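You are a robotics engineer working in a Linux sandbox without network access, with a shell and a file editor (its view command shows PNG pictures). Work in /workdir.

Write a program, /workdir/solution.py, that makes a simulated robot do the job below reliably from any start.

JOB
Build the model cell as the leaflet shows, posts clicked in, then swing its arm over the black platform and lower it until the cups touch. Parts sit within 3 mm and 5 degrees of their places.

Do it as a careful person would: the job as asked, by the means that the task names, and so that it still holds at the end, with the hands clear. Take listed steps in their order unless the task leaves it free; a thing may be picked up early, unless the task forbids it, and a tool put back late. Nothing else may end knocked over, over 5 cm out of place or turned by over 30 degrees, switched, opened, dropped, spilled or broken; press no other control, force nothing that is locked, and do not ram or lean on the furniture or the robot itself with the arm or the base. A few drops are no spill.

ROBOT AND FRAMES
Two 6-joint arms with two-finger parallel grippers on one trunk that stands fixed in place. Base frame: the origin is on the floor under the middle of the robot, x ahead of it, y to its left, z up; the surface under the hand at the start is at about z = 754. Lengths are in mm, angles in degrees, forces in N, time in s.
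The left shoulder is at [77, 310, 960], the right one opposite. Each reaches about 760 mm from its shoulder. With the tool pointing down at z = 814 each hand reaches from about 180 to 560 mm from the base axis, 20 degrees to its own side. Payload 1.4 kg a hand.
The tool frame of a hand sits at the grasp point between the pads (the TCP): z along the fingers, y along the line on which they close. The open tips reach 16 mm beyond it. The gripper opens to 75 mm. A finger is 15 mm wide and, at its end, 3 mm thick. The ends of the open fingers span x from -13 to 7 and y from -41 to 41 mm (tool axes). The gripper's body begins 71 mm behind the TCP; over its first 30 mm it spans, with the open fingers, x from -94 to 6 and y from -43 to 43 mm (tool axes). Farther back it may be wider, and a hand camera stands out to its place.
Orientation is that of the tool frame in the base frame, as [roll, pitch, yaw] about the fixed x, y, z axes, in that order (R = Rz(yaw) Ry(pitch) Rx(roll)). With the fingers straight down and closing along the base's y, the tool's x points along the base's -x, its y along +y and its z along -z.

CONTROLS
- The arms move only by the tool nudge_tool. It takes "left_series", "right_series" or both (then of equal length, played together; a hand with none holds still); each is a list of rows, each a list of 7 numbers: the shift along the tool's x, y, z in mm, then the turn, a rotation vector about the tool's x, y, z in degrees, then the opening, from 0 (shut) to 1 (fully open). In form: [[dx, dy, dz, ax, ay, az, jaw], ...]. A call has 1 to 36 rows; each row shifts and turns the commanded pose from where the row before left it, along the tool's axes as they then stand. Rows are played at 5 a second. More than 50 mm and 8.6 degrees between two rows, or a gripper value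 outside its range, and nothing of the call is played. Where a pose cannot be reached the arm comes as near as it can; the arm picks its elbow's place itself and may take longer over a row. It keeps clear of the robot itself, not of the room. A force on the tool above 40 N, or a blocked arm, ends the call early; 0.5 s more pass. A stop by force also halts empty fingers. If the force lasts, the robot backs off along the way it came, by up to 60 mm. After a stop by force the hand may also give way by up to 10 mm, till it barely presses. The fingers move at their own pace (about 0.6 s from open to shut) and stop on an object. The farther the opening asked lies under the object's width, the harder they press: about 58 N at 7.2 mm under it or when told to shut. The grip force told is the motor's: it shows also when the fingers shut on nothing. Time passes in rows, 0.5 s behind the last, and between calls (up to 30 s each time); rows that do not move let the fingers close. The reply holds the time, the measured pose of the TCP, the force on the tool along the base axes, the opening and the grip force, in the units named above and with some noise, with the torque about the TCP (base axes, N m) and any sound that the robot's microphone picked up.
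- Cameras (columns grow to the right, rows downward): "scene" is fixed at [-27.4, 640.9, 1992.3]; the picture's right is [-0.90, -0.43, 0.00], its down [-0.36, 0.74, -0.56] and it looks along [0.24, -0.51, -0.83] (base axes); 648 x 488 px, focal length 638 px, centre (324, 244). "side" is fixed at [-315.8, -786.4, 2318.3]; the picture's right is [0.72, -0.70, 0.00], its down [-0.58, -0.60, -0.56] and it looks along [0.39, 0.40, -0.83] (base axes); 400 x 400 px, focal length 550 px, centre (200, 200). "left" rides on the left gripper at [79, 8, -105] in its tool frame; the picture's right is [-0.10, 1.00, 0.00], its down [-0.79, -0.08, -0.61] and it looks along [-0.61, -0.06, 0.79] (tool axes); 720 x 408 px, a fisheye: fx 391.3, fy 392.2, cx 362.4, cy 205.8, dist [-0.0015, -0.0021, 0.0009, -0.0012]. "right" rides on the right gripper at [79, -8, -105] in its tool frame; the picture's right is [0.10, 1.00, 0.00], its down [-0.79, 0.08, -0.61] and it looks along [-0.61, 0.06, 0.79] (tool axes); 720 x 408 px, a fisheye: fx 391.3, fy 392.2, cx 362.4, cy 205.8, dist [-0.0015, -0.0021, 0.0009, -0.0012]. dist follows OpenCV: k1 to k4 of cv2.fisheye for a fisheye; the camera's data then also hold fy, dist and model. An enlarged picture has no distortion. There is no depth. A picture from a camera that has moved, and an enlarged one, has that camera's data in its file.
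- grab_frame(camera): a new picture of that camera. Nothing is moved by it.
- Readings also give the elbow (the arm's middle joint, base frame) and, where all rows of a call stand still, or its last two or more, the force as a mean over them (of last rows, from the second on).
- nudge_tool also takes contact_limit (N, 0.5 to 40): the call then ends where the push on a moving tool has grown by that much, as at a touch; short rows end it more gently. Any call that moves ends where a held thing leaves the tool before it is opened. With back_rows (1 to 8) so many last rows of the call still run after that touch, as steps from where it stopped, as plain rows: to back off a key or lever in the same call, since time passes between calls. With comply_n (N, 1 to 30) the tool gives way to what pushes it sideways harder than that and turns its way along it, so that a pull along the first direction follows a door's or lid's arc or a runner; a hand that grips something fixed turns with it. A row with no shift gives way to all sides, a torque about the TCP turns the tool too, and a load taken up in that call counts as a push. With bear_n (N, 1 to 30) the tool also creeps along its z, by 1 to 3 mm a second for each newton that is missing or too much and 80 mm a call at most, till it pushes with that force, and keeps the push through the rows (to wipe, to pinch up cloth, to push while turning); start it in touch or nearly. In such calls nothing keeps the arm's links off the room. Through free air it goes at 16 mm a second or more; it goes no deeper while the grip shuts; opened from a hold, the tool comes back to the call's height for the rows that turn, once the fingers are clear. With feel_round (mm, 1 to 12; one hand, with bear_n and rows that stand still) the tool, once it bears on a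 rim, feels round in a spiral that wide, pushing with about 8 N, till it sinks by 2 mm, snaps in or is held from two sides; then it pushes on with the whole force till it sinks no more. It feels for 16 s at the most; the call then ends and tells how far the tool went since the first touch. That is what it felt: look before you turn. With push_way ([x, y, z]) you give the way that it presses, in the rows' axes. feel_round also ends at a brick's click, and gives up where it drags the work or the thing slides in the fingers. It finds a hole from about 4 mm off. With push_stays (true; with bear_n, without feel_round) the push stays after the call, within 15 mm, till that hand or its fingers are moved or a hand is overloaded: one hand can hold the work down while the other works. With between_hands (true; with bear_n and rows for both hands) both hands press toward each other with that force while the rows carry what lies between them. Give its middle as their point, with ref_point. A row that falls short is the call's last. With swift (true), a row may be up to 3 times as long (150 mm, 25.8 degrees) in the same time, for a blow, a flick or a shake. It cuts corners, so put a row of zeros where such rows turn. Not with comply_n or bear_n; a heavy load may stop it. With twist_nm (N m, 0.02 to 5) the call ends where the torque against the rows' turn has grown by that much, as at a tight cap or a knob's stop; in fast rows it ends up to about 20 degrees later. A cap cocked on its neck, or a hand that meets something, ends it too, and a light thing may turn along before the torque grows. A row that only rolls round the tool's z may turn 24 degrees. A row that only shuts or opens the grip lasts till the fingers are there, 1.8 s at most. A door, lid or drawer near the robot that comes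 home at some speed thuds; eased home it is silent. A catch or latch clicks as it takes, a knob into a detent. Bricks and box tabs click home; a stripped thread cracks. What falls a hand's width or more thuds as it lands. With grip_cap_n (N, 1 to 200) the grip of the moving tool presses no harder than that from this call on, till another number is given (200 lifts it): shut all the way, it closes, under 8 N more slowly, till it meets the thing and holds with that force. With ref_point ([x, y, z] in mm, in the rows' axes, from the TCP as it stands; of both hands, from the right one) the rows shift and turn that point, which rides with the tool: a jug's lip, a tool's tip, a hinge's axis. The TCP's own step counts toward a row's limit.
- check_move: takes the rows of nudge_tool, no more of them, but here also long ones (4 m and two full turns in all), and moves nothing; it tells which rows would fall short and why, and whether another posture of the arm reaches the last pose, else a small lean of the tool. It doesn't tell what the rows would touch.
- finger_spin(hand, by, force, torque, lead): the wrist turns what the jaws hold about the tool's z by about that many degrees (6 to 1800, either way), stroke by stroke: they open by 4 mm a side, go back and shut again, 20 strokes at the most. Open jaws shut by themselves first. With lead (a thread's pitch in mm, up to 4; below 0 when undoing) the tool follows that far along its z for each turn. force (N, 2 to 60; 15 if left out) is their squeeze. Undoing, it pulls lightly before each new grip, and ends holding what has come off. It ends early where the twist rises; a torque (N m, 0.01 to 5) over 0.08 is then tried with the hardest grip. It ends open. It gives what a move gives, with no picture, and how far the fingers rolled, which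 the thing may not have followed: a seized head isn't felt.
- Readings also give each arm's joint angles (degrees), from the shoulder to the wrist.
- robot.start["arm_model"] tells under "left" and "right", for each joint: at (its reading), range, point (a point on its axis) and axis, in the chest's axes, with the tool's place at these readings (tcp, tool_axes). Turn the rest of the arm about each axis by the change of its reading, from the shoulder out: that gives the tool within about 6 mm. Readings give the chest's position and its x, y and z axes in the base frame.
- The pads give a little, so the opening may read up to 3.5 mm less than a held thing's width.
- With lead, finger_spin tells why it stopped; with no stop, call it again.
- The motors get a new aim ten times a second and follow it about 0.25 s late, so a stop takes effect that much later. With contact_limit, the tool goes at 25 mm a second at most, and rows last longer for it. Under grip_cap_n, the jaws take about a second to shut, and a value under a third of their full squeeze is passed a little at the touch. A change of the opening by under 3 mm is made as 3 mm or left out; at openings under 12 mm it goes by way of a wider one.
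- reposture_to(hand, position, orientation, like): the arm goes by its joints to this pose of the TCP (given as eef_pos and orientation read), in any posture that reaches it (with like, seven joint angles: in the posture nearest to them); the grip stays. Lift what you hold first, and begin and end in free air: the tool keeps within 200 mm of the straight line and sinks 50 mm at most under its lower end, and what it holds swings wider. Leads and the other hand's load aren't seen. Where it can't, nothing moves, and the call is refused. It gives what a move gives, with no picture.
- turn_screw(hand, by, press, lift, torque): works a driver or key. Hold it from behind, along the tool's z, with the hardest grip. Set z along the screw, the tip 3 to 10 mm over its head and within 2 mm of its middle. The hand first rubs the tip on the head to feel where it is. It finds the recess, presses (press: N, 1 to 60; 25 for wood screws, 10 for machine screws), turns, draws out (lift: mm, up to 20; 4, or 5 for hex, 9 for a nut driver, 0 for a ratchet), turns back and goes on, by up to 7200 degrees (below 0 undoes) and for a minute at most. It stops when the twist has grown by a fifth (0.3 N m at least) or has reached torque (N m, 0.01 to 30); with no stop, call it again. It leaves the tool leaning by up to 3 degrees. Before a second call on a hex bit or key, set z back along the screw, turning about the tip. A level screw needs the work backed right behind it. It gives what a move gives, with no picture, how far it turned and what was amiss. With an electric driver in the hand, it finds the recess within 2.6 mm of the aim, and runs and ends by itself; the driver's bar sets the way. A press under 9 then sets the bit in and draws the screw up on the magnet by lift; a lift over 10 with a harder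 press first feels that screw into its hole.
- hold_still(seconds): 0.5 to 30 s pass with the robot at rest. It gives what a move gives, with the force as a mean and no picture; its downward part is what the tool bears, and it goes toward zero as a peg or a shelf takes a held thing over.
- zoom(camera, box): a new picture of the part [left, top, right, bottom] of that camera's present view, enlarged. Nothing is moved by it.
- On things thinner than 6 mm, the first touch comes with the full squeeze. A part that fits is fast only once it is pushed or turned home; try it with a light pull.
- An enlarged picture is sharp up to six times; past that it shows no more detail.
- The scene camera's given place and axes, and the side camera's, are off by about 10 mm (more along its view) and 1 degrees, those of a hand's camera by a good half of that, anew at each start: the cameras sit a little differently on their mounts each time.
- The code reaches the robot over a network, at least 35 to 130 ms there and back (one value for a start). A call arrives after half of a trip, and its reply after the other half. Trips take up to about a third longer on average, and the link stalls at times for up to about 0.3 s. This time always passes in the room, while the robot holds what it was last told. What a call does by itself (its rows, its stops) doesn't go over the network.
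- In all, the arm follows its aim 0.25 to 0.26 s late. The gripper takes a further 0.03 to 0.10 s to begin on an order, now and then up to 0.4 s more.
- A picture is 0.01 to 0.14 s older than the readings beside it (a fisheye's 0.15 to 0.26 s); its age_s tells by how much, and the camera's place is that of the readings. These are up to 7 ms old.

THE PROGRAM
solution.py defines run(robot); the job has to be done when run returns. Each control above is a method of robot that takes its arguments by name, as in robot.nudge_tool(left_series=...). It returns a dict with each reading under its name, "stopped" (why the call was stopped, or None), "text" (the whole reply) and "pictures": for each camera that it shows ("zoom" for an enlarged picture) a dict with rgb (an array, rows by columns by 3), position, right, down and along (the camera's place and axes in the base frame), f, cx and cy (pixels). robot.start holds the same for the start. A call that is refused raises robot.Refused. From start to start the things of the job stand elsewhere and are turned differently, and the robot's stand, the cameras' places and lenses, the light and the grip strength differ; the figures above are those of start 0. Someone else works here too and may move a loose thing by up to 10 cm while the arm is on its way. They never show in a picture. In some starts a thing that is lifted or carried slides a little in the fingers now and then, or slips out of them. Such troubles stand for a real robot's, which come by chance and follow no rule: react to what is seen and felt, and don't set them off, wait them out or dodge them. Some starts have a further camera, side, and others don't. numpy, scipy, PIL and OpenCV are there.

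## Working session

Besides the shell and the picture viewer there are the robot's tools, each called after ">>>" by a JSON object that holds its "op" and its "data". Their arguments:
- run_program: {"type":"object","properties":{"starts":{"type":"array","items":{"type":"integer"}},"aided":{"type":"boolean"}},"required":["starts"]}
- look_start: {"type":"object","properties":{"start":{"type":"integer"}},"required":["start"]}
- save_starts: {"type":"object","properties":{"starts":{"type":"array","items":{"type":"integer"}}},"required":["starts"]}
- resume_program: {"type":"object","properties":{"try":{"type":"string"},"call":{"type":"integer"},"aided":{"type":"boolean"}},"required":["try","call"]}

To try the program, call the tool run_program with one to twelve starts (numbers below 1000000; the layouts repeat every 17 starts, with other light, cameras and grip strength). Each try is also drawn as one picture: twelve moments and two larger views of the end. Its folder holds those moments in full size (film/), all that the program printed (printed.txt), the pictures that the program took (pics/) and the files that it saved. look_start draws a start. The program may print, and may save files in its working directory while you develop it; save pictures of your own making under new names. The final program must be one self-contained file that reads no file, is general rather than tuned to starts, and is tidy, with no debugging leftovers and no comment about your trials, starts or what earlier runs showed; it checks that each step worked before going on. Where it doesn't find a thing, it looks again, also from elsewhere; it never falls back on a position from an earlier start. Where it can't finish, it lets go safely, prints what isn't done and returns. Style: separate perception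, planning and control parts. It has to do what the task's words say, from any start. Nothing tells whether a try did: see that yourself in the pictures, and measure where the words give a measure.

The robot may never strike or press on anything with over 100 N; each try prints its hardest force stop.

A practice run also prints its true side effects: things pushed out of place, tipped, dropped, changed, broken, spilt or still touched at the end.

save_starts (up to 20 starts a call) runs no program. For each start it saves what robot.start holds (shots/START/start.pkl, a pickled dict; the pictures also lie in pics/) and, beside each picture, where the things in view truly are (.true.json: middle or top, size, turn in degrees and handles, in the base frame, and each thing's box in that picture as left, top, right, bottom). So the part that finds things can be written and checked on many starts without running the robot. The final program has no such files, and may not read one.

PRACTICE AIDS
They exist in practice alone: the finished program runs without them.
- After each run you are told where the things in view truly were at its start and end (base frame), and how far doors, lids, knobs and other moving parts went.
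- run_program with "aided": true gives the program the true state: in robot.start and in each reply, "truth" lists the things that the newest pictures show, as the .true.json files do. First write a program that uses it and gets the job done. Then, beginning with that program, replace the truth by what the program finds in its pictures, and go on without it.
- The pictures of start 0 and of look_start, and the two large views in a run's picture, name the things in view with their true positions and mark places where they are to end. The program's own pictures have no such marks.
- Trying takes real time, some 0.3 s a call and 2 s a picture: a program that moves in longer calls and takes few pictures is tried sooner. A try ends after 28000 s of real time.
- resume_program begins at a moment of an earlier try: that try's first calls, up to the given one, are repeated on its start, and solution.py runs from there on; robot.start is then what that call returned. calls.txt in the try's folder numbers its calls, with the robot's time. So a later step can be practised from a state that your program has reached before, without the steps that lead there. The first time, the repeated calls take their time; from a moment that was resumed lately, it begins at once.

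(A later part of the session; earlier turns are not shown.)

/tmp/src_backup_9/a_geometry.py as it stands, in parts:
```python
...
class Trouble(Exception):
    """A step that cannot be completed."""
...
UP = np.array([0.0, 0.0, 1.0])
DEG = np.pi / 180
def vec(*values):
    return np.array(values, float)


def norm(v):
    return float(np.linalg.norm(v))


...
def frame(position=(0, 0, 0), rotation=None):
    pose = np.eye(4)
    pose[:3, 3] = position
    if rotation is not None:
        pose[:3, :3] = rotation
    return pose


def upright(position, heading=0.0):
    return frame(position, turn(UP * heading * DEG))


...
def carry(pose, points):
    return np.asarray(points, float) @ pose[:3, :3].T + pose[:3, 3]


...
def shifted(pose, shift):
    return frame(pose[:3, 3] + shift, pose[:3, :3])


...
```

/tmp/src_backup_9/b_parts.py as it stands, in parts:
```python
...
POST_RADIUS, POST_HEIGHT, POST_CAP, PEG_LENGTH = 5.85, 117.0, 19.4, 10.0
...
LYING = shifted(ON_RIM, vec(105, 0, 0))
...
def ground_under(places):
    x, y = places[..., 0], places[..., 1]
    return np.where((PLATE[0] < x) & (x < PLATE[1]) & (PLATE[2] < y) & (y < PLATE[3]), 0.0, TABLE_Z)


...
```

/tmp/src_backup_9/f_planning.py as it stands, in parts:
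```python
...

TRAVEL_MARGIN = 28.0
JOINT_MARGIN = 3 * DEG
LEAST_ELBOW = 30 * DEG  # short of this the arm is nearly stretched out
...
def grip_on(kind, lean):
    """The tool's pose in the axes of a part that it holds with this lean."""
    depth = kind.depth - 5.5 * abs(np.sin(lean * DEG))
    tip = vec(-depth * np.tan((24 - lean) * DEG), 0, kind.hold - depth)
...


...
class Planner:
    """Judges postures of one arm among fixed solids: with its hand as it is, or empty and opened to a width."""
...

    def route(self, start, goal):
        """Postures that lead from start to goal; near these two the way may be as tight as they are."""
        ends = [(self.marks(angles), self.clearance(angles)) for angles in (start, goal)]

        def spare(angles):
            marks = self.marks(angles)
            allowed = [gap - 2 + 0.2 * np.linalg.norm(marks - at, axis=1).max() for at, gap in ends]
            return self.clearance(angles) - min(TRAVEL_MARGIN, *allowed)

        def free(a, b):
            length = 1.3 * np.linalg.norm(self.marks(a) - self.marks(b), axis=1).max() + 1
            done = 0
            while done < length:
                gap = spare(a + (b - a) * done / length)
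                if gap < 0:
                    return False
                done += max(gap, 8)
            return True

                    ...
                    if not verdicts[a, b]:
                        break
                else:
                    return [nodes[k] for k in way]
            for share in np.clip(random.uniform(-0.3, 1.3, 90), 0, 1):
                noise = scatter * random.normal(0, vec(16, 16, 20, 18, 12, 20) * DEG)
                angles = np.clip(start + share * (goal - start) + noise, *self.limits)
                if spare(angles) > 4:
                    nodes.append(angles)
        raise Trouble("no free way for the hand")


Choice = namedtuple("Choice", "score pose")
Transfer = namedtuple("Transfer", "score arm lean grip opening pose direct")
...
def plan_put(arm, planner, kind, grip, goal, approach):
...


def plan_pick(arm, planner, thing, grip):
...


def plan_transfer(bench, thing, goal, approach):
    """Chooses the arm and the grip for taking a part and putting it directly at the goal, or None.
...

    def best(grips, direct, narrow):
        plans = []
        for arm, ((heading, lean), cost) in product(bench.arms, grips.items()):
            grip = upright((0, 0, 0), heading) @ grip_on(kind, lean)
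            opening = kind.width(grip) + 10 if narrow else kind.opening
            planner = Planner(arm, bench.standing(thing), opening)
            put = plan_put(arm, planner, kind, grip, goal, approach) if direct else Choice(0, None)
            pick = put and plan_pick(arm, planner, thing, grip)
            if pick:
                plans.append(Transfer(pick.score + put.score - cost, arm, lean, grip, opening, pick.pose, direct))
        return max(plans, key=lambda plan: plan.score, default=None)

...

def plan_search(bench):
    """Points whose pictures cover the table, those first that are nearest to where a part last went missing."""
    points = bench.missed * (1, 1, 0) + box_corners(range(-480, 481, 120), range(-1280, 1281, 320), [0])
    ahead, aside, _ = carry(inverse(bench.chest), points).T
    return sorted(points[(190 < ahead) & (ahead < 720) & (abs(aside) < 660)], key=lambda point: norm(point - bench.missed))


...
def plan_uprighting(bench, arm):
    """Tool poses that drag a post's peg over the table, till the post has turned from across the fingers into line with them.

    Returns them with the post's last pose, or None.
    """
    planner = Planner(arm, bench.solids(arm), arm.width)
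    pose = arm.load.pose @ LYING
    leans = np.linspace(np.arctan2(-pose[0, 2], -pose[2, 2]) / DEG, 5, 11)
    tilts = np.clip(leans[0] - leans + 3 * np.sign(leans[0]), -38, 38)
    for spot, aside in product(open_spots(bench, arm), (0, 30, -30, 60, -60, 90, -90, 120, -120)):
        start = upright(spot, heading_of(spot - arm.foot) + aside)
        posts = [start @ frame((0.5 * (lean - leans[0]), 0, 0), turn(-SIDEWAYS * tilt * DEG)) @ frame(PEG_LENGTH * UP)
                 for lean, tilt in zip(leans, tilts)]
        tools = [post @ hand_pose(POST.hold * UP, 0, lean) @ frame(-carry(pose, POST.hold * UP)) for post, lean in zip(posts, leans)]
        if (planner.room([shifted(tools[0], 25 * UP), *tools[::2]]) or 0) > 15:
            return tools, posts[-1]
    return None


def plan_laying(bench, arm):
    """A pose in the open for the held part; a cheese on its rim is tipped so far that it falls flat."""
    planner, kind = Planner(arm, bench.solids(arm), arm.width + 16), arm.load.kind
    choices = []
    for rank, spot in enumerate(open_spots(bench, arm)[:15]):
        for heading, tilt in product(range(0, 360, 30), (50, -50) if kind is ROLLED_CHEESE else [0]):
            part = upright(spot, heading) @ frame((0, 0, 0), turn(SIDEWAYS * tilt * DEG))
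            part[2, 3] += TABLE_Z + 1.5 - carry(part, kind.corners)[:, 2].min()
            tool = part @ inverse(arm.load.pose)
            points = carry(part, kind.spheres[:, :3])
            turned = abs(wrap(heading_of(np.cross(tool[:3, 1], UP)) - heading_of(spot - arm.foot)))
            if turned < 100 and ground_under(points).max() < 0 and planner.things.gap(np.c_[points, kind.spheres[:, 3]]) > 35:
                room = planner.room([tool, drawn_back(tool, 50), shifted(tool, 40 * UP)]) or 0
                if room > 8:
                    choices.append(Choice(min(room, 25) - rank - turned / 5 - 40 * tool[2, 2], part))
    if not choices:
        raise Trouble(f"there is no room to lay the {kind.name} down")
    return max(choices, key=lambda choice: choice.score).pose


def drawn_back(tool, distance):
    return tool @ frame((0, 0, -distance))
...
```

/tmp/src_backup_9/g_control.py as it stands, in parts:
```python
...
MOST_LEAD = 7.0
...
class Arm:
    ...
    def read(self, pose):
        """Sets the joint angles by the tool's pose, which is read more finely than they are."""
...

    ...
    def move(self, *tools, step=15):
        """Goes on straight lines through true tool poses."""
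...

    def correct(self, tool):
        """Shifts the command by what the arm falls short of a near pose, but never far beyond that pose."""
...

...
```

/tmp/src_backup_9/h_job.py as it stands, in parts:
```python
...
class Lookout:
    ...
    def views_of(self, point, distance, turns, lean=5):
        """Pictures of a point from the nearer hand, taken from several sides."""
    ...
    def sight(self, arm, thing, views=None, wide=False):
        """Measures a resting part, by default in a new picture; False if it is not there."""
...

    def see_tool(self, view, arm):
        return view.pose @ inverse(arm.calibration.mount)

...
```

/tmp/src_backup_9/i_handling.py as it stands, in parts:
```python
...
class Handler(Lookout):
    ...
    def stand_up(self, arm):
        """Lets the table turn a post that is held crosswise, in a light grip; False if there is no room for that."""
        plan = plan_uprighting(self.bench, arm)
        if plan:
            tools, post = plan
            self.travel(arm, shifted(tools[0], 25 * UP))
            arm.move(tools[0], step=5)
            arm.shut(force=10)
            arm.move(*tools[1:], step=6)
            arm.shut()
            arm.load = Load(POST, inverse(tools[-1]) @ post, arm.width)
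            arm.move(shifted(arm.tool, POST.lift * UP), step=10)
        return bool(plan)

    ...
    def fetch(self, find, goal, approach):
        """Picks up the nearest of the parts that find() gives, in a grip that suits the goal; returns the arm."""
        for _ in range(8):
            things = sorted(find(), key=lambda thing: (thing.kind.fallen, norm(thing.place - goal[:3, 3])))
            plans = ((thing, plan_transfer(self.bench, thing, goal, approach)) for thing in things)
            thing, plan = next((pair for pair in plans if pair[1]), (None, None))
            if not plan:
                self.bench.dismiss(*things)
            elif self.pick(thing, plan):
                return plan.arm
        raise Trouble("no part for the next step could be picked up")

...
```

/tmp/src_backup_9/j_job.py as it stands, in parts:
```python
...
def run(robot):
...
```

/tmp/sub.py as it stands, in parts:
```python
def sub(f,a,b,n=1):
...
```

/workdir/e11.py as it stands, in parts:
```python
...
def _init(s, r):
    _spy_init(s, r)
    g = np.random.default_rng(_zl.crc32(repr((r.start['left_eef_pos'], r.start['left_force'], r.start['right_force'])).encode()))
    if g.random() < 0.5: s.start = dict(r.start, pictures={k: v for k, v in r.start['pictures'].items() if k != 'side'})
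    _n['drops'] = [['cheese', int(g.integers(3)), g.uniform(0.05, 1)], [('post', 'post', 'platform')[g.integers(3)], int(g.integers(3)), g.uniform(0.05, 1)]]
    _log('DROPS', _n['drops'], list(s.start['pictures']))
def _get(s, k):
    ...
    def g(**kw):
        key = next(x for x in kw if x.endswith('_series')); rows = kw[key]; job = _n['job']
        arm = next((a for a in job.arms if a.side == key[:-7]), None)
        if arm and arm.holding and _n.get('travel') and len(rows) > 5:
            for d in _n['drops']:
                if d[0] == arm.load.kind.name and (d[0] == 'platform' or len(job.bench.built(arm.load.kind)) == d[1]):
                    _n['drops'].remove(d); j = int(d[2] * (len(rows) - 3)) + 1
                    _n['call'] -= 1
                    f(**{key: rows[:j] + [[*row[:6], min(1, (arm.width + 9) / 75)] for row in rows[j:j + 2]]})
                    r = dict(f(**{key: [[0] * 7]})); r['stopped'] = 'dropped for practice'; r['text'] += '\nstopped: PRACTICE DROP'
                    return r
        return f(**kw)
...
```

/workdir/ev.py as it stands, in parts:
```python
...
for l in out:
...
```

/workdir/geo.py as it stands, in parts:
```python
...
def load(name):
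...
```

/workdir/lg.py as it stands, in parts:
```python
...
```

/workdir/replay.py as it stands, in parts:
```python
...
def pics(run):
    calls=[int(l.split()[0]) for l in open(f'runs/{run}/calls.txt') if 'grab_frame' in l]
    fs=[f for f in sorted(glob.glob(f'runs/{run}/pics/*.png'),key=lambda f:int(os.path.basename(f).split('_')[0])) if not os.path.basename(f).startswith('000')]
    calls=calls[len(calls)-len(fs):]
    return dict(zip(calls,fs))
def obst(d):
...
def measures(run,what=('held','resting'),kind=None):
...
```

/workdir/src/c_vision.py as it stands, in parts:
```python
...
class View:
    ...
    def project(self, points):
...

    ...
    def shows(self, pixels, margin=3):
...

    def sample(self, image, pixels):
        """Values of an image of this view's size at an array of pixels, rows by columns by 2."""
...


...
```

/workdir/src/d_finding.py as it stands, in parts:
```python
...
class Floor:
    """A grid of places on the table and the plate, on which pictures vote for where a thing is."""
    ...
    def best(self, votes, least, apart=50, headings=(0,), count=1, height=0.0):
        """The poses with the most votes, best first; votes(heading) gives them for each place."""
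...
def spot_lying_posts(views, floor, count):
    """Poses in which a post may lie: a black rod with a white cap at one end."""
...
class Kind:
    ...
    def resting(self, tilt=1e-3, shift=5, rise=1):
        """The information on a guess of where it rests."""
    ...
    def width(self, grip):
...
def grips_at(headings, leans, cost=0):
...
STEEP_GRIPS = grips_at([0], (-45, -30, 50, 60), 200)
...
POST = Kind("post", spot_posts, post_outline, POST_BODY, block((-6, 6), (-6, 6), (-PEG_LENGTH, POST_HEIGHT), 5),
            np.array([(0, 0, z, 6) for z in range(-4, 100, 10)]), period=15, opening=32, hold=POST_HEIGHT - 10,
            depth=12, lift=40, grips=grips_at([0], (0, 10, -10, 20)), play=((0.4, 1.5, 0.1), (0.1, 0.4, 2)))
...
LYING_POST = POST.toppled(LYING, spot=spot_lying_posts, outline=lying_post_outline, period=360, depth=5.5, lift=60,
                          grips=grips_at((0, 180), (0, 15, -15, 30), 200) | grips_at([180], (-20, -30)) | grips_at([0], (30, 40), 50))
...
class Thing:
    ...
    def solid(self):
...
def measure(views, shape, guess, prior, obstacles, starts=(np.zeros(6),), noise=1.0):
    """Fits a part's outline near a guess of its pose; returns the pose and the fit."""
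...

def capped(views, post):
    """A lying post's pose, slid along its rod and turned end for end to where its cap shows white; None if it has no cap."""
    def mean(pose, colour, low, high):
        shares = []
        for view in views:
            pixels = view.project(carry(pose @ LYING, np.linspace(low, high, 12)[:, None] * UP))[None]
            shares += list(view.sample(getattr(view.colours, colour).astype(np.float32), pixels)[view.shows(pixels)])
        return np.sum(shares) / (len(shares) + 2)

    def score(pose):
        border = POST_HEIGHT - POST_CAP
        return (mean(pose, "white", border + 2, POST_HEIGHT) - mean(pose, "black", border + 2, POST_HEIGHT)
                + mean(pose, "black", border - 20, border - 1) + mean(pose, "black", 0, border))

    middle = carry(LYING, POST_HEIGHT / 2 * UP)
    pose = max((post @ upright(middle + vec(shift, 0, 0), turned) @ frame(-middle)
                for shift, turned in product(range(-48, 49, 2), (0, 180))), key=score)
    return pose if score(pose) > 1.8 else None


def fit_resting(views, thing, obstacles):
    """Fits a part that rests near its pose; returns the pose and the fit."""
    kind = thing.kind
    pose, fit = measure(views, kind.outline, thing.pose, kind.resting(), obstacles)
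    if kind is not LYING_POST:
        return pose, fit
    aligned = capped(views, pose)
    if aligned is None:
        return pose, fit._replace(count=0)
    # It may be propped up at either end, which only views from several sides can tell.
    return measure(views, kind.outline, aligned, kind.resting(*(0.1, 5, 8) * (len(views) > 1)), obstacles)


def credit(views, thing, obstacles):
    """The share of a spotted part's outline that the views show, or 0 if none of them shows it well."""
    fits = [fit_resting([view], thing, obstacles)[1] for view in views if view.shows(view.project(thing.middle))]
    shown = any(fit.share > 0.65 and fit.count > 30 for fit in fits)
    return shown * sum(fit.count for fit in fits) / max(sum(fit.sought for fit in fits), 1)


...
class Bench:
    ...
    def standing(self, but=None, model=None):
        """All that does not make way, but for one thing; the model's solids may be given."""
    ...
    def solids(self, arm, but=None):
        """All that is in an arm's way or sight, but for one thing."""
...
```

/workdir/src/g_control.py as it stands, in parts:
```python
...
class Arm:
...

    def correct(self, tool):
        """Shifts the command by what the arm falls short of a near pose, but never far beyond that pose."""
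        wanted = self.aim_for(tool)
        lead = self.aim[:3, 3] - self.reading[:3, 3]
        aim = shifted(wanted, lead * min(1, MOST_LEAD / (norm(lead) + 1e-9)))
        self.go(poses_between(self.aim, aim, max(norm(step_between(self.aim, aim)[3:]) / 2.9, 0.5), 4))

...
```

View /workdir/v/a.png

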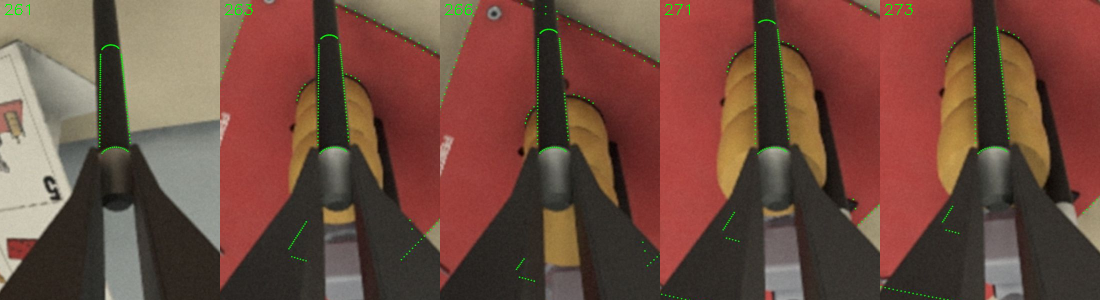

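```bash
cd /workdir && cat sub.py && python3 - <<'P'
from sub import sub
sub('/workdir/replay.py',"    return dict(zip(calls,fs))","""    if run.startswith('039'):
        for d in [int(m) for m in re.findall(r' c(\\d+) .*PRACTICE DROP',open(f'runs/{run}/out.txt').read())]: calls=[c-(c>d) for c in calls]
    return dict(zip(calls,fs))""")
sub('/workdir/e11.py',"                    _n['call'] -= 1\n","")
P
python3 t59.py 039_start60 039_start63 039_start64 039_start65 039_start66 039_start67 2>&1 | tail -5
```

```text
def sub(f,a,b,n=1):
    f='/workdir/src/'+f if '/' not in f else f
    s=open(f).read(); assert s.count(a)>=1,(f,a); open(f,'w').write(s.replace(a,b) if n==0 else s.replace(a,b,n))
25
```

View /workdir/v/a.png

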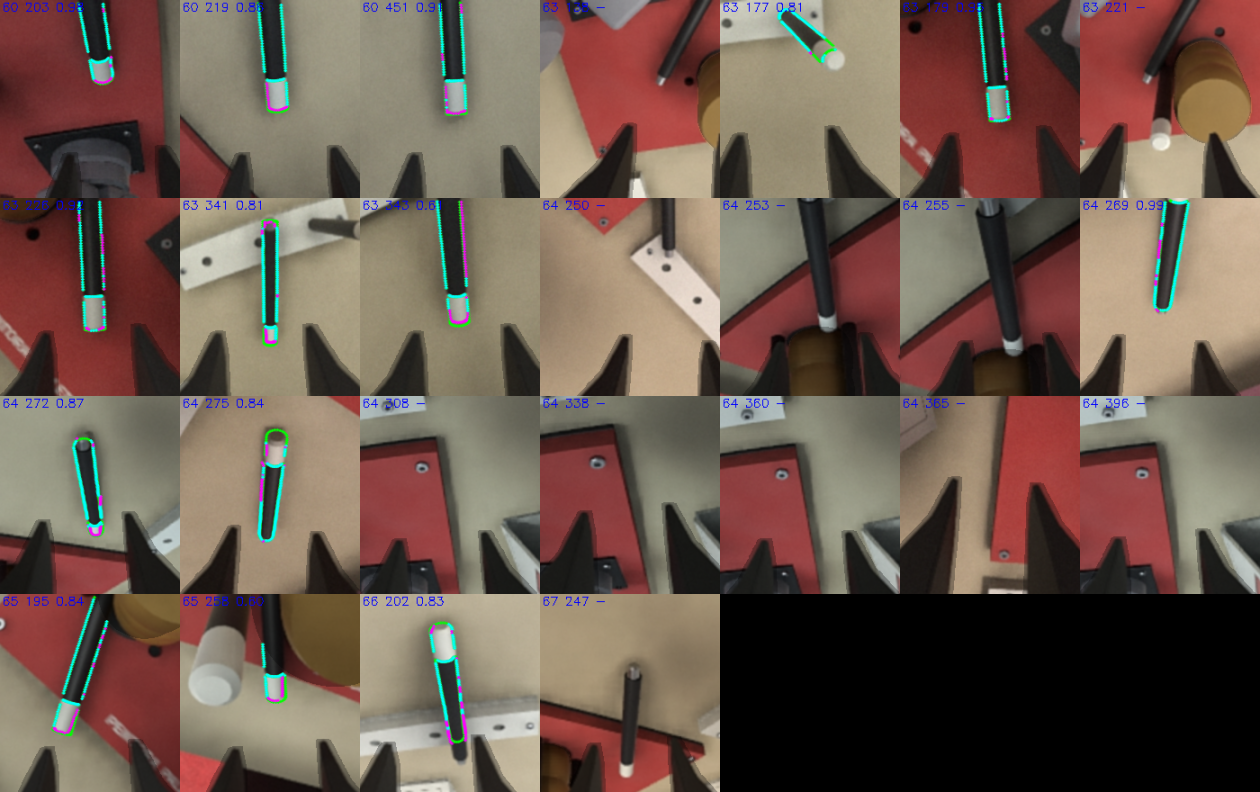

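```bash
cd /workdir && cat > t60.py <<'P'
from replay import *
for run,calls in (('039_start63',(138,)),('039_start64',(250,253,308,365)),('039_start67',(247,249))):
    for m,V in measures(run,('resting',)):
        if m['call'] not in calls: continue
        ob=obst(m['obstacles']); v=V[0]; g=m['result'] if m['result'] is not None else m['guess']
        pose,fit=measure(V,LYING_POST.outline,g,LYING_POST.resting(),ob)
        xs=np.arange(-50,160,10.); px=v.project(carry(pose,xs[:,None]*vec(1,0,0)))[None]; sh=v.shows(px)[0]
        print(run[-2:],m['call'],'%.2f'%fit.share, 'spots',[np.round(norm((Thing(LYING_POST,p).middle-Thing(LYING_POST,g).middle)[:2])) for p in spot_lying_posts(V,Floor(Thing(LYING_POST,m['guess']).middle,160,160),2)])
        for c in ('black','white','bare','red'): print('   %5s'%c,''.join(str(min(9,int(10*x))) if s else '.' for x,s in zip(v.sample(getattr(v.colours,c).astype(np.float32),px)[0],sh)),end='')
        print()
P
python3 t60.py
```

```text
63 138 0.98 spots [np.float64(11.0)]
   black .........999999920000   white .........000000050000    bare .........000000000000     red .........000000009999
64 250 0.90 spots [np.float64(10.0)]
   black ......999994070000000   white ......000004919990000    bare ......000000000009999     red ......000000000000000
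64 253 0.51 spots [np.float64(105.0), np.float64(65.0)]
   black 9999999999...........   white 0000000000...........    bare 0000000000...........     red 0000000000...........
64 308 0.60 spots [np.float64(157.0), np.float64(130.0)]
   black ..0008159997889998887   white ..0000000000000000000    bare ..9990000148886678899     red ..0001410000000000000
64 365 0.57 spots [np.float64(63.0), np.float64(175.0)]
   black 300321000000000000895   white 000000000000000000000    bare 000000000000000099856     red 041247989999999300000
67 247 0.62 spots [np.float64(55.0), np.float64(76.0)]
   black .00000053999999999999   white .00000023000000000000    bare .99999900000000000000     red .00000000000000000000
67 249 0.61 spots [np.float64(83.0), np.float64(65.0)]
   black 000000979999999999999   white 000000000000000000000    bare 999999400000000000000     red 000000000000000000000
```

```bash
cd /workdir && python3 - <<'P'
from sub import sub
s=open('src/d_finding.py').read()
a=s.index('def capped('); b=s.index('def credit(')
s=s[:a]+'''def capped(views, post):
    """A lying post's pose, slid along its rod and turned end for end to where its cap shows white; None if it has no cap."""
    def mean(pose, colour, low, high, unseen):
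        shares = [unseen] * 2
        for view in views:
            pixels = view.project(carry(pose @ LYING, np.linspace(low, high, 12)[:, None] * UP))[None]
            shares += list(view.sample(getattr(view.colours, colour), pixels)[view.shows(pixels)])
        return np.mean(shares)

    def score(pose):
        border = POST_HEIGHT - POST_CAP
        cap = mean(pose, "white", border + 1, POST_HEIGHT, 0.5) - mean(pose, "black", border + 1, POST_HEIGHT, 0.1)
        beyond = mean(pose, "white", POST_HEIGHT + 6, POST_HEIGHT + 16, 0)
        return cap - beyond / 2 + mean(pose, "black", border - 20, border - 1, 0.8) + mean(pose, "black", 0, border, 0)

    middle = carry(LYING, POST_HEIGHT / 2 * UP)
    pose = max((post @ upright(middle + vec(shift, 0, 0), turned) @ frame(-middle)
                for shift, turned in product(range(-48, 49, 2), (0, 180))), key=score)
    return pose if score(pose) > 1.9 else None


def fit_resting(views, thing, obstacles):
    """Fits a part that rests near its pose; returns the pose and the fit."""
    kind = thing.kind
    pose, fit = measure(views, kind.outline, thing.pose, kind.resting(), obstacles)
    if kind is not LYING_POST:
        return pose, fit
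    aligned = capped(views, pose)
    if aligned is None:
        return pose, fit._replace(count=0)
    # One of its ends may be propped up, which only views from several sides can tell.
    pose, fit = measure(views, kind.outline, aligned, kind.resting(0.1, 5, 8) if len(views) > 1 else kind.resting(), obstacles)
    corners = carry(pose, kind.corners)
    gap = np.min(corners[:, 2] - ground_under(corners))
    return shifted(pose, -gap * (abs(gap) < 6) * UP), fit


'''+s[b:]
s=s.replace('getattr(view.colours, colour), pixels)[view','getattr(view.colours, colour).astype(np.float32), pixels)[view')
open('src/d_finding.py','w').write(s)

# planning
sub('f_planning.py','''    def route(self, start, goal):
        """Postures that lead from start to goal; near these two the way may be as tight as they are."""
''','''    def route(self, start, goal):
        """Postures that lead from start to goal, with a wide margin where there is room for it."""
        for margin, widening in TRAVEL_MARGINS:
            route = self.route_within(start, goal, margin, widening)
            if route:
                return route
        raise Trouble("no free way for the hand")

    def route_within(self, start, goal, margin, widening):
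        """A route, or None; near its two ends it may be as tight as they are."""
''')
sub('f_planning.py','gap - 2 + 0.2 * np','gap - 2 + widening * np')
sub('f_planning.py','min(TRAVEL_MARGIN, *allowed)','min(margin, *allowed)')
sub('f_planning.py','''                    nodes.append(angles)
        raise Trouble("no free way for the hand")
''','''                    nodes.append(angles)
        return None
''')
sub('f_planning.py','TRAVEL_MARGIN = 28.0\n','TRAVEL_MARGINS = (28.0, 0.2), (14.0, 0.04)  # in mm, and how fast a way is to widen to that\n')
s=open('src/f_planning.py').read()
a=s.index('    def best(grips, direct, narrow)'); b=s.index('def plan_search')
s=s[:a]+'''    def best(grips, direct, narrow, alongs=(0,)):
        plans = []
        for arm, along, ((heading, lean), cost) in product(bench.arms, alongs, grips.items()):
            grip = upright((along, 0, 0), heading) @ grip_on(kind, lean)
            opening = kind.width(grip) + 10 if narrow else kind.opening
            planner = Planner(arm, bench.standing(thing), opening)
            put = plan_put(arm, planner, kind, grip, goal, approach) if direct else Choice(0, None)
            pick = put and plan_pick(arm, planner, thing, grip)
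            if pick:
                plans.append(Transfer(pick.score + put.score - cost, arm, lean, grip, opening, pick.pose, direct))
        return max(plans, key=lambda plan: plan.score, default=None)

    plan = best(kind.grips, not kind.fallen, False)
    if plan or kind is POST:
        return plan
    if kind is LYING_POST:
        return best(grips_at((0, 180), range(-45, 61, 15)), False, True, range(0, 101, 20))
    return best(STEEP_GRIPS | kind.grips, False, True)


'''+s[b:]
open('src/f_planning.py','w').write(s)
sub('f_planning.py','''    Returns them with the post's last pose, or None.
    """
    planner = Planner(arm, bench.solids(arm), arm.width)
    pose = arm.load.pose @ LYING
    leans = np.linspace(np.arctan2(-pose[0, 2], -pose[2, 2]) / DEG, 5, 11)
''','''    Returns them with the post's last pose, or None; also where it is not held by its cap.
    """
    planner = Planner(arm, bench.solids(arm), arm.width)
    pose = arm.load.pose @ LYING
    if norm(carry(pose, POST.hold * UP)) > 18:
        return None
    leans = np.linspace(np.arctan2(-pose[0, 2], -pose[2, 2]) / DEG, 5, 11)
''')
# control
sub('g_control.py','''    def correct(self, tool):
        """Shifts''','''    def correct(self, tool, most_lead=MOST_LEAD):
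        """Shifts''')
sub('g_control.py','min(1, MOST_LEAD / (norm','min(1, most_lead / (norm')
sub('i_handling.py','''            arm.move(*tools[1:], step=6)
''','''            arm.move(*tools[1:], step=6)
            for _ in range(2):  # the friction of the pads holds the hand up
                arm.correct(tools[-1], most_lead=20)
''')
sub('i_handling.py','''            plans = ((thing, plan_transfer(self.bench, thing, goal, approach)) for thing in things)
''','''            plans = ((thing, plan_transfer(self.bench, thing, goal, approach)) for thing in things if self.survey(thing))
''')
sub('h_job.py','''    def see_tool(self''','''    def survey(self, thing):
        """Measures a toppled post from two sides, as it may lie across something; False if it is not there."""
        if thing.kind is not LYING_POST:
            return thing in self.bench.things
        arm, views = self.views_of(thing.middle, 280, (-45, 45))
        return self.sight(arm, thing, views, wide=True)

    def see_tool(self''')
P
./build.sh; python3 t59.py 039_start60 039_start63 039_start64 039_start65 039_start66 039_start67 2>&1 | tail -5
```

```text
2458 solution.py
25
```

View /workdir/v/a.png

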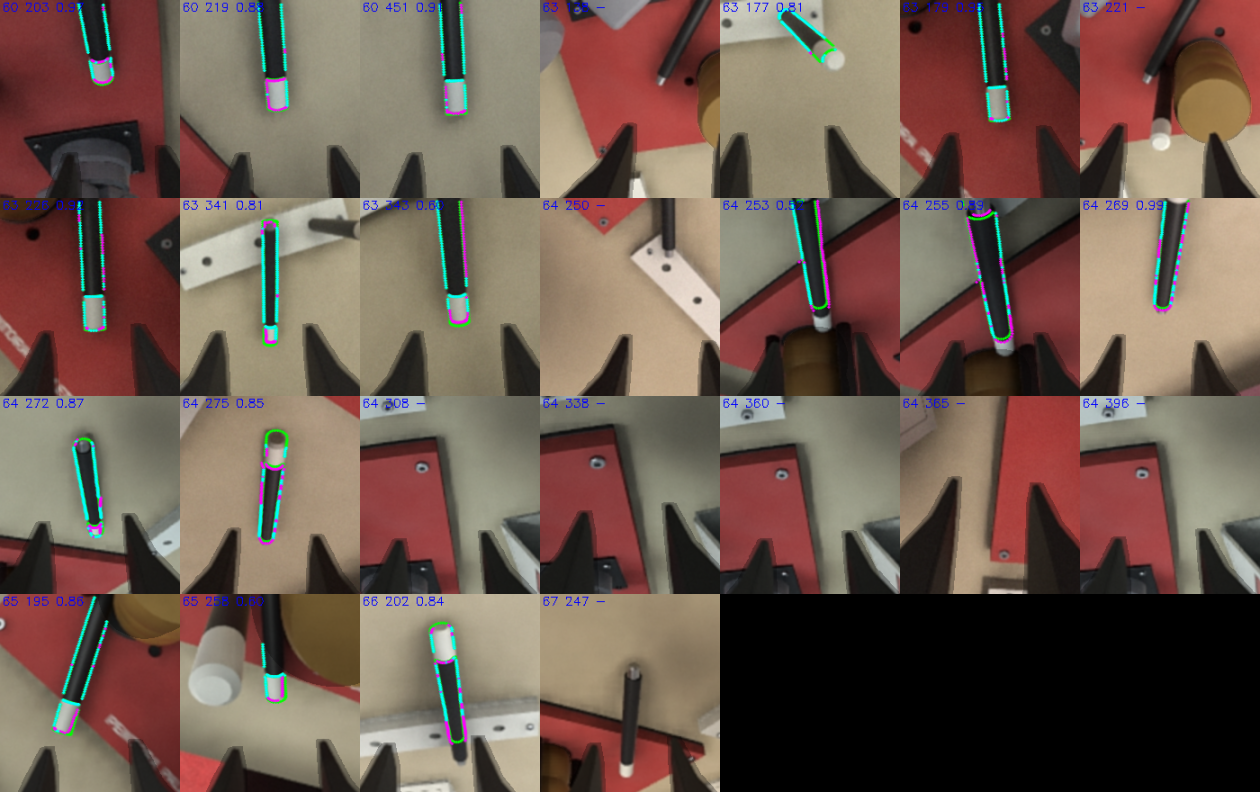

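```bash
cd /workdir
python3 ev.py 039_start60 195 330 | grep -v "plate None" | head -24 | cut -c1-130
```

```text
197 play l 2 p[-95.4 155.1 107.5] h-60 l10 F [0 -1 21] w 10.9 heard: snap
201 plan lying_post [31 128 6] (-125, left, 30, 84, 32) t0.1
203 resting lying_post [30.2 119.9 5.9] *0.99/76 TRUE [-42 120 1] -164.0
203 stock [pl -87 -281 ly 30 120]
205 resting lying_post [29.8 118.3 5.2] *0.96/90 TRUE [-42 120 1] -164.0
210 play l 0 p[27.2 126.3 16.4] h-94 l31 w 10.7
217 plan lying_post [-69 246 -7] (-91, left, 0, 150, 32) t0.2
219 resting lying_post [-73.4 245.1 -6.5] *1.00/84 0.19/21 TRUE [-116 270 -62] -121.0
219 stock [pl -87 -281 ly -73 245]
221 resting lying_post [-73.6 245.4 -6.2] *1.00/94 TRUE [-116 270 -62] -121.0
224 play l 0 p[-75.1 246.7 3.5] h-31 l0 w 10.9
231 plan lying_post [-69 246 -7] (-91, left, 0, 150, 32) t0.3
233 resting lying_post [-69.8 242.5 -8.1] *0.98/91 0.97/89 0.60/65 TRUE [-113 268 -62] -120.0
233 stock [pl -87 -281 ly -70 243]
235 resting lying_post [-70.3 243 -7.4] *0.98/92 TRUE [-113 268 -62] -120.0
238 play l 0 p[-72.6 244.9 2] h-30 l0 w 10.9
245 plan lying_post [-69 246 -7] (-91, left, 0, 150, 32) t0.2
247 resting lying_post [-69.7 245.8 -6.4] *0.98/90 0.16/17 TRUE [-112 270 -62] -120.0
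247 stock [pl -87 -281 ly -70 246]
249 resting lying_post [-70 246.1 -6.1] *1.00/94 TRUE [-112 270 -62] -120.0
252 play l 0 p[-71.6 247.7 4.4] h-30 l0 w 10.8
259 plan lying_post [-69 246 -7] (-91, left, 0, 150, 32) t0.2
261 resting lying_post [-68.5 246.4 -6.4] *1.00/90 0.23/25 TRUE [-111 271 -62] -120.0
261 stock [pl -87 -281 ly -69 246]
```

```bash
cd /workdir && python3 - <<'P'
from sub import sub
sub('f_planning.py','''    return max(choices, key=lambda choice: choice.score).pose


def drawn_back''','''    poses = [pose for _, pose in sorted(choices, key=lambda choice: -choice.score)]
    return next((pose for pose in poses if kind is not LYING_POST or easy_to_take(bench, Thing(kind, pose))), poses[0])


def drawn_back''')
sub('f_planning.py','''def plan_laying(''','''def easy_to_take(bench, thing):
    """Whether there is ample room for one of the grips that suit a part best."""
    kind = thing.kind
    solids = [solid._replace(radius=solid.radius + 8) for solid in bench.standing()]
    return any(plan_pick(arm, Planner(arm, solids, kind.opening), thing, upright((0, 0, 0), heading) @ grip_on(kind, lean))
               for arm, ((heading, lean), cost) in product(bench.arms, kind.grips.items()) if cost < 100)


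def plan_laying(''')
sub('/workdir/e11.py',"_n['drops'] = [['cheese', int(g.integers(3)), g.uniform(0.05, 1)], [('post', 'post', 'platform')[g.integers(3)]","_n['drops'] = [[('post', 'post', 'post', 'platform')[g.integers(4)]")
sub('/workdir/e11.py',"700, 7","520, 5")
P
grep -n "^Solid\|def block\|def rod" -A4 src/a_geometry.py | head -30; ./exp.sh e11.py; rm -rf /tmp/src_backup_9; cp -r src /tmp/src_backup_9
```

```text
138:Solid = namedtuple("Solid", "pose half radius")
139-
140-
141:def rod(start, end, radius):
142-    along = unit(end - start)
143-    across = np.linalg.svd(along[None])[2][1]
144-    axes = np.stack([across, np.cross(along, across), along], 1)
145-    return Solid(frame((start + end) / 2, axes), vec(0, 0, norm(end - start) / 2), radius)
--
148:def block(xs, ys, zs, radius=0.0):
149-    """A box with these bounds, its edges rounded by the radius."""
150-    low, high = np.array([xs, ys, zs], float).T
151-    return Solid(frame((low + high) / 2), (high - low) / 2 - radius, radius)
152-
  2500  14837 122525 solution.py
```

>>> {"op": "run_program", "data": {"starts": [68,69,70,71,72,73,74,75], "aided": true}}

```text
start 68: the program ran to its end; ended at 746 s after 356 calls; force stops 0; side effects: none; picture: runs/040_start68/film.png
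truly, at the start (base frame, mm): model platform middle [381.0, -465.0, 749.0], turned -178.0 degrees; model cheese middle [195.0, -236.0, 755.0], turned -136.0 degrees; model cheese middle [277.0, 269.0, 755.0], turned 27.0 degrees; model cheese middle [344.0, 83.0, 755.0], turned 153.0 degrees; magazine post middle [440.0, 168.0, 808.0], turned -90.0 degrees; magazine post middle [440.0, 120.0, 808.0], turned -90.0 degrees; magazine post middle [440.0, 72.0, 808.0], turned -90.0 degrees; model arm middle [408.0, -196.0, 907.0], turned to 35.0 degrees (shut -6.0, open 40.0); model arm turret middle [396.0, -165.0, 803.0], turned to 70.0 degrees (shut -25.0, open 85.0)
truly, at the end (base frame, mm): model platform middle [381.0, -465.0, 749.0], turned -178.0 degrees; model cheese middle [195.0, -236.0, 755.0], turned -136.0 degrees; model cheese middle [320.0, -55.0, 799.0], turned 72.0 degrees; model cheese middle [320.0, -54.0, 769.0], turned 124.0 degrees; magazine post middle [440.0, 168.0, 808.0], turned -90.0 degrees; magazine post middle [440.0, 120.0, 808.0], turned -90.0 degrees; magazine post middle [440.0, 72.0, 808.0], turned -90.0 degrees; model arm turret middle [396.0, -165.0, 803.0], turned to 70.0 degrees (shut -25.0, open 85.0); model arm middle [408.0, -196.0, 907.0], turned to 35.0 degrees (shut -6.0, open 40.0)
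truly, parts that move: model arm turns from -6 (shut) to 40 (open) degrees: 35 at the start, 35 to 35 on the way, 35 at the end; model arm turret turns from -25 (shut) to 85 (open) degrees: 70 at the start, 70 to 70 on the way, 70 at the end
c85 the left arm did not get through its move
c167 no part for the next step could be picked up
c213 no part for the next step could be picked up
c259 no part for the next step could be picked up
c305 no part for the next step could be picked up
c356 no part for the next step could be picked up
CRASH RuntimeError('dev cap')

start 69: the program ran to its end; ended at 571 s after 304 calls; force stops 0; side effects: none; picture: runs/040_start69/film.png
truly, at the start (base frame, mm): model platform middle [378.0, -370.0, 749.0], turned -37.0 degrees; model cheese middle [349.0, 251.0, 755.0], turned -124.0 degrees; model cheese middle [564.0, 147.0, 755.0], turned 50.0 degrees; model cheese middle [575.0, 295.0, 755.0], turned -65.0 degrees; magazine post middle [490.0, 268.0, 808.0], turned -90.0 degrees; magazine post middle [490.0, 220.0, 808.0], turned -90.0 degrees; magazine post middle [490.0, 172.0, 808.0], turned -90.0 degrees; model arm middle [458.0, -96.0, 907.0], turned to 35.0 degrees (shut -6.0, open 40.0); model arm turret middle [446.0, -65.0, 803.0], turned to 70.0 degrees (shut -25.0, open 85.0); model cell leaflet middle [649.0, -191.0, 873.0], turned -84.0 degrees
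truly, at the end (base frame, mm): model platform middle [353.0, -193.0, 763.0], turned -128.0 degrees; model cheese middle [370.0, 45.0, 769.0], turned -49.0 degrees; model cheese middle [368.0, 45.0, 799.0], turned 35.0 degrees; model cheese middle [371.0, 45.0, 829.0], turned -50.0 degrees; magazine post middle [353.0, 16.0, 809.0], turned 50.0 degrees; magazine post middle [353.0, 74.0, 809.0], turned -75.0 degrees; magazine post middle [403.0, 45.0, 809.0], turned 180.0 degrees; model arm middle [399.0, -133.0, 884.0], turned to -0.1 degrees (shut -6.0, open 40.0)
truly, parts that move: model arm turns from -6 (shut) to 40 (open) degrees: 35 at the start, -0.1 to 35.6 on the way, -0.1 at the end; model arm turret turns from -25 (shut) to 85 (open) degrees: 70 at the start, -0.4 to 70.5 on the way, -0.1 at the end
c168 the left arm did not get through its move
The cell is built and its arm is lowered.

start 70: the program ran to its end; ended at 651 s after 302 calls; force stops 0; side effects: none; picture: runs/040_start70/film.png
truly, at the start (base frame, mm): model platform middle [299.0, -464.0, 749.0], turned -131.0 degrees; model cheese middle [571.0, 146.0, 755.0], turned -88.0 degrees; model cheese middle [326.0, 213.0, 755.0], turned 40.0 degrees; model cheese middle [236.0, 265.0, 755.0], turned -63.0 degrees; magazine post middle [490.0, 218.0, 808.0], turned -90.0 degrees; magazine post middle [490.0, 170.0, 808.0], turned -90.0 degrees; magazine post middle [490.0, 122.0, 808.0], turned -90.0 degrees; model arm middle [458.0, -146.0, 907.0], turned to 35.0 degrees (shut -6.0, open 40.0); model arm turret middle [446.0, -115.0, 803.0], turned to 70.0 degrees (shut -25.0, open 85.0); model cell leaflet middle [709.0, -128.0, 873.0], turned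 -103.0 degrees
truly, at the end (base frame, mm): model platform middle [353.0, -243.0, 763.0], turned -127.0 degrees; model cheese middle [369.0, -5.0, 799.0], turned -28.0 degrees; model cheese middle [371.0, -6.0, 769.0], turned 115.0 degrees; model cheese middle [371.0, -5.0, 829.0], turned -18.0 degrees; magazine post middle [353.0, 24.0, 809.0], turned -135.0 degrees; magazine post middle [403.0, -5.0, 809.0], turned -150.0 degrees; magazine post middle [353.0, -34.0, 809.0], turned -150.0 degrees; model arm middle [400.0, -184.0, 884.0], turned to -0.1 degrees (shut -6.0, open 40.0); model arm turret middle [454.0, -122.0, 803.0], turned to 0.8 degrees (shut -25.0, open 85.0)
truly, parts that move: model arm turns from -6 (shut) to 40 (open) degrees: 35 at the start, -0.1 to 35.1 on the way, -0.1 at the end; model arm turret turns from -25 (shut) to 85 (open) degrees: 70 at the start, 0 to 70 on the way, 0.8 at the end
c98 the left arm did not get through its move
The cell is built and its arm is lowered.

start 71: the program ran to its end; ended at 1035 s after 457 calls; force stops 0; side effects: none; picture: runs/040_start71/film.png
truly, at the start (base frame, mm): model platform middle [274.0, -458.0, 749.0], turned -31.0 degrees; model cheese middle [416.0, 76.0, 755.0], turned -7.0 degrees; model cheese middle [538.0, 290.0, 755.0], turned 45.0 degrees; model cheese middle [376.0, 315.0, 755.0], turned -64.0 degrees; magazine post middle [490.0, 168.0, 808.0], turned -90.0 degrees; magazine post middle [490.0, 120.0, 808.0], turned -90.0 degrees; magazine post middle [490.0, 72.0, 808.0], turned -90.0 degrees; model arm middle [458.0, -196.0, 907.0], turned to 35.0 degrees (shut -6.0, open 40.0); model arm turret middle [446.0, -165.0, 803.0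], turned to 70.0 degrees (shut -25.0, open 85.0); model cell leaflet middle [667.0, -174.0, 873.0], turned -98.0 degrees
truly, at the end (base frame, mm): model platform middle [326.0, -389.0, 759.0], turned 6.0 degrees; model cheese middle [370.0, -54.0, 769.0], turned -82.0 degrees; model cheese middle [370.0, -54.0, 829.0], turned 0.0 degrees; model cheese middle [371.0, -55.0, 799.0], turned -124.0 degrees; magazine post middle [353.0, -26.0, 809.0], turned -137.0 degrees; magazine post middle [403.0, -55.0, 809.0], turned -117.0 degrees; magazine post middle [353.0, -84.0, 809.0], turned -107.0 degrees; model arm middle [458.0, -196.0, 907.0], turned to 35.0 degrees (shut -6.0, open 40.0); model arm turret middle [446.0, -165.0, 803.0], turned to 70.0 degrees (shut -25.0, open 85.0)
truly, parts that move: model arm turns from -6 (shut) to 40 (open) degrees: 35 at the start, 35 to 35 on the way, 35 at the end; model arm turret turns from -25 (shut) to 85 (open) degrees: 70 at the start, 70 to 70 on the way, 70 at the end
c100 the left arm did not get through its move
c232 the right arm did not get through its move
c299 the right arm did not get through its move
c330 the left arm did not get through its move
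c430 no platform is to be seen
c457 the left arm did not get through its move
CRASH RuntimeError('dev cap')

start 72: the program ran to its end; ended at 516 s after 268 calls; force stops 0; side effects: none; picture: runs/040_start72/film.png
truly, at the start (base frame, mm): model platform middle [358.0, -491.0, 749.0], turned 65.0 degrees; model cheese middle [566.0, 206.0, 755.0], turned -169.0 degrees; model cheese middle [349.0, 243.0, 755.0], turned -12.0 degrees; model cheese middle [226.0, 109.0, 755.0], turned 41.0 degrees; magazine post middle [440.0, 168.0, 808.0], turned -90.0 degrees; magazine post middle [440.0, 120.0, 808.0], turned -90.0 degrees; magazine post middle [440.0, 72.0, 808.0], turned -90.0 degrees; model arm middle [408.0, -196.0, 907.0], turned to 35.0 degrees (shut -6.0, open 40.0); model arm turret middle [396.0, -165.0, 803.0], turned to 70.0 degrees (shut -25.0, open 85.0); model cell leaflet middle [582.0, -279.0, 873.0], turned -92.0 degrees
truly, at the end (base frame, mm): model platform middle [303.0, -292.0, 763.0], turned 52.0 degrees; model cheese middle [320.0, -55.0, 829.0], turned 161.0 degrees; model cheese middle [320.0, -55.0, 799.0], turned -27.0 degrees; model cheese middle [321.0, -55.0, 769.0], turned 161.0 degrees; magazine post middle [303.0, -84.0, 809.0], turned -31.0 degrees; magazine post middle [303.0, -26.0, 809.0], turned -75.0 degrees; magazine post middle [353.0, -55.0, 809.0], turned -151.0 degrees; model arm middle [349.0, -233.0, 884.0], turned to 0.1 degrees (shut -6.0, open 40.0); model arm turret middle [404.0, -173.0, 803.0], turned to -0.5 degrees (shut -25.0, open 85.0); model cell leaflet middle [582.0, -279.0, 873.0], turned -92.0 degrees
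truly, parts that move: model arm turns from -6 (shut) to 40 (open) degrees: 35 at the start, 0.1 to 36 on the way, 0.1 at the end; model arm turret turns from -25 (shut) to 85 (open) degrees: 70 at the start, -0.7 to 70.6 on the way, -0.5 at the end
c199 the right arm did not get through its move
The cell is built and its arm is lowered.

start 73: the program ran to its end; ended at 628 s after 315 calls; force stops 0; side effects: none; picture: runs/040_start73/film.png
truly, at the start (base frame, mm): model platform middle [319.0, -399.0, 749.0], turned -114.0 degrees; model cheese middle [281.0, 400.0, 755.0], turned -147.0 degrees; model cheese middle [597.0, 340.0, 755.0], turned -113.0 degrees; model cheese middle [240.0, 107.0, 755.0], turned 49.0 degrees; magazine post middle [490.0, 268.0, 808.0], turned -90.0 degrees; magazine post middle [490.0, 220.0, 808.0], turned -90.0 degrees; magazine post middle [490.0, 172.0, 808.0], turned -90.0 degrees; model arm middle [458.0, -96.0, 907.0], turned to 35.0 degrees (shut -6.0, open 40.0); model arm turret middle [446.0, -65.0, 803.0], turned to 70.0 degrees (shut -25.0, open 85.0)
truly, at the end (base frame, mm): model platform middle [353.0, -193.0, 763.0], turned -128.0 degrees; model cheese middle [370.0, 44.0, 799.0], turned -113.0 degrees; model cheese middle [369.0, 45.0, 829.0], turned -158.0 degrees; model cheese middle [369.0, 45.0, 769.0], turned 124.0 degrees; magazine post middle [353.0, 74.0, 809.0], turned -150.0 degrees; magazine post middle [403.0, 45.0, 809.0], turned -164.0 degrees; magazine post middle [353.0, 16.0, 809.0], turned -155.0 degrees; model arm middle [400.0, -133.0, 884.0], turned to -0.1 degrees (shut -6.0, open 40.0)
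truly, parts that move: model arm turns from -6 (shut) to 40 (open) degrees: 35 at the start, -0.1 to 35.5 on the way, -0.1 at the end; model arm turret turns from -25 (shut) to 85 (open) degrees: 70 at the start, -0.5 to 70.3 on the way, 0.1 at the end
c102 the left arm did not get through its move
The cell is built and its arm is lowered.

start 74: the program ran to its end; ended at 564 s after 293 calls; force stops 0; side effects: none; picture: runs/040_start74/film.png
truly, at the start (base frame, mm): model platform middle [307.0, -294.0, 749.0], turned -131.0 degrees; model cheese middle [560.0, 156.0, 755.0], turned -73.0 degrees; model cheese middle [377.0, 304.0, 755.0], turned -95.0 degrees; model cheese middle [372.0, 198.0, 755.0], turned -131.0 degrees; magazine post middle [490.0, 318.0, 808.0], turned -90.0 degrees; magazine post middle [490.0, 270.0, 808.0], turned -90.0 degrees; magazine post middle [490.0, 222.0, 808.0], turned -90.0 degrees; model arm middle [458.0, -46.0, 907.0], turned to 35.0 degrees (shut -6.0, open 40.0); model arm turret middle [446.0, -15.0, 803.0], turned to 70.0 degrees (shut -25.0, open 85.0)
truly, at the end (base frame, mm): model platform middle [353.0, -143.0, 763.0], turned -127.0 degrees; model cheese middle [369.0, 95.0, 799.0], turned -73.0 degrees; model cheese middle [369.0, 95.0, 829.0], turned -95.0 degrees; model cheese middle [371.0, 95.0, 769.0], turned -11.0 degrees; magazine post middle [353.0, 66.0, 809.0], turned -84.0 degrees; magazine post middle [353.0, 124.0, 809.0], turned -75.0 degrees; magazine post middle [403.0, 95.0, 809.0], turned -135.0 degrees; model arm middle [400.0, -84.0, 884.0], turned to -0.1 degrees (shut -6.0, open 40.0)
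truly, parts that move: model arm turns from -6 (shut) to 40 (open) degrees: 35 at the start, -0.1 to 35.8 on the way, -0.1 at the end; model arm turret turns from -25 (shut) to 85 (open) degrees: 70 at the start, 0.4 to 70 on the way, 0.9 at the end
c153 the left arm did not get through its move
The cell is built and its arm is lowered.

start 75: the program ran to its end; ended at 584 s after 280 calls; force stops 0; side effects: none; picture: runs/040_start75/film.png
truly, at the start (base frame, mm): model platform middle [582.0, -358.0, 749.0], turned 32.0 degrees; model cheese middle [392.0, 260.0, 755.0], turned -148.0 degrees; model cheese middle [295.0, 79.0, 755.0], turned -2.0 degrees; model cheese middle [324.0, 382.0, 755.0], turned 11.0 degrees; magazine post middle [540.0, 268.0, 808.0], turned -90.0 degrees; magazine post middle [540.0, 220.0, 808.0], turned -90.0 degrees; magazine post middle [540.0, 172.0, 808.0], turned -90.0 degrees; model arm middle [508.0, -96.0, 907.0], turned to 35.0 degrees (shut -6.0, open 40.0); model arm turret middle [496.0, -65.0, 803.0], turned to 70.0 degrees (shut -25.0, open 85.0)
truly, at the end (base frame, mm): model platform middle [403.0, -193.0, 763.0], turned 52.0 degrees; model cheese middle [420.0, 46.0, 799.0], turned -178.0 degrees; model cheese middle [421.0, 45.0, 769.0], turned 13.0 degrees; model cheese middle [421.0, 45.0, 829.0], turned -64.0 degrees; magazine post middle [403.0, 16.0, 809.0], turned 114.0 degrees; magazine post middle [403.0, 74.0, 809.0], turned -105.0 degrees; magazine post middle [453.0, 45.0, 809.0], turned -90.0 degrees; model arm middle [450.0, -134.0, 884.0], turned to -0.1 degrees (shut -6.0, open 40.0)
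truly, parts that move: model arm turns from -6 (shut) to 40 (open) degrees: 35 at the start, -0.1 to 35 on the way, -0.1 at the end; model arm turret turns from -25 (shut) to 85 (open) degrees: 70 at the start, 0.1 to 70 on the way, 0.7 at the end
c158 the left arm did not get through its move
The cell is built and its arm is lowered.
```

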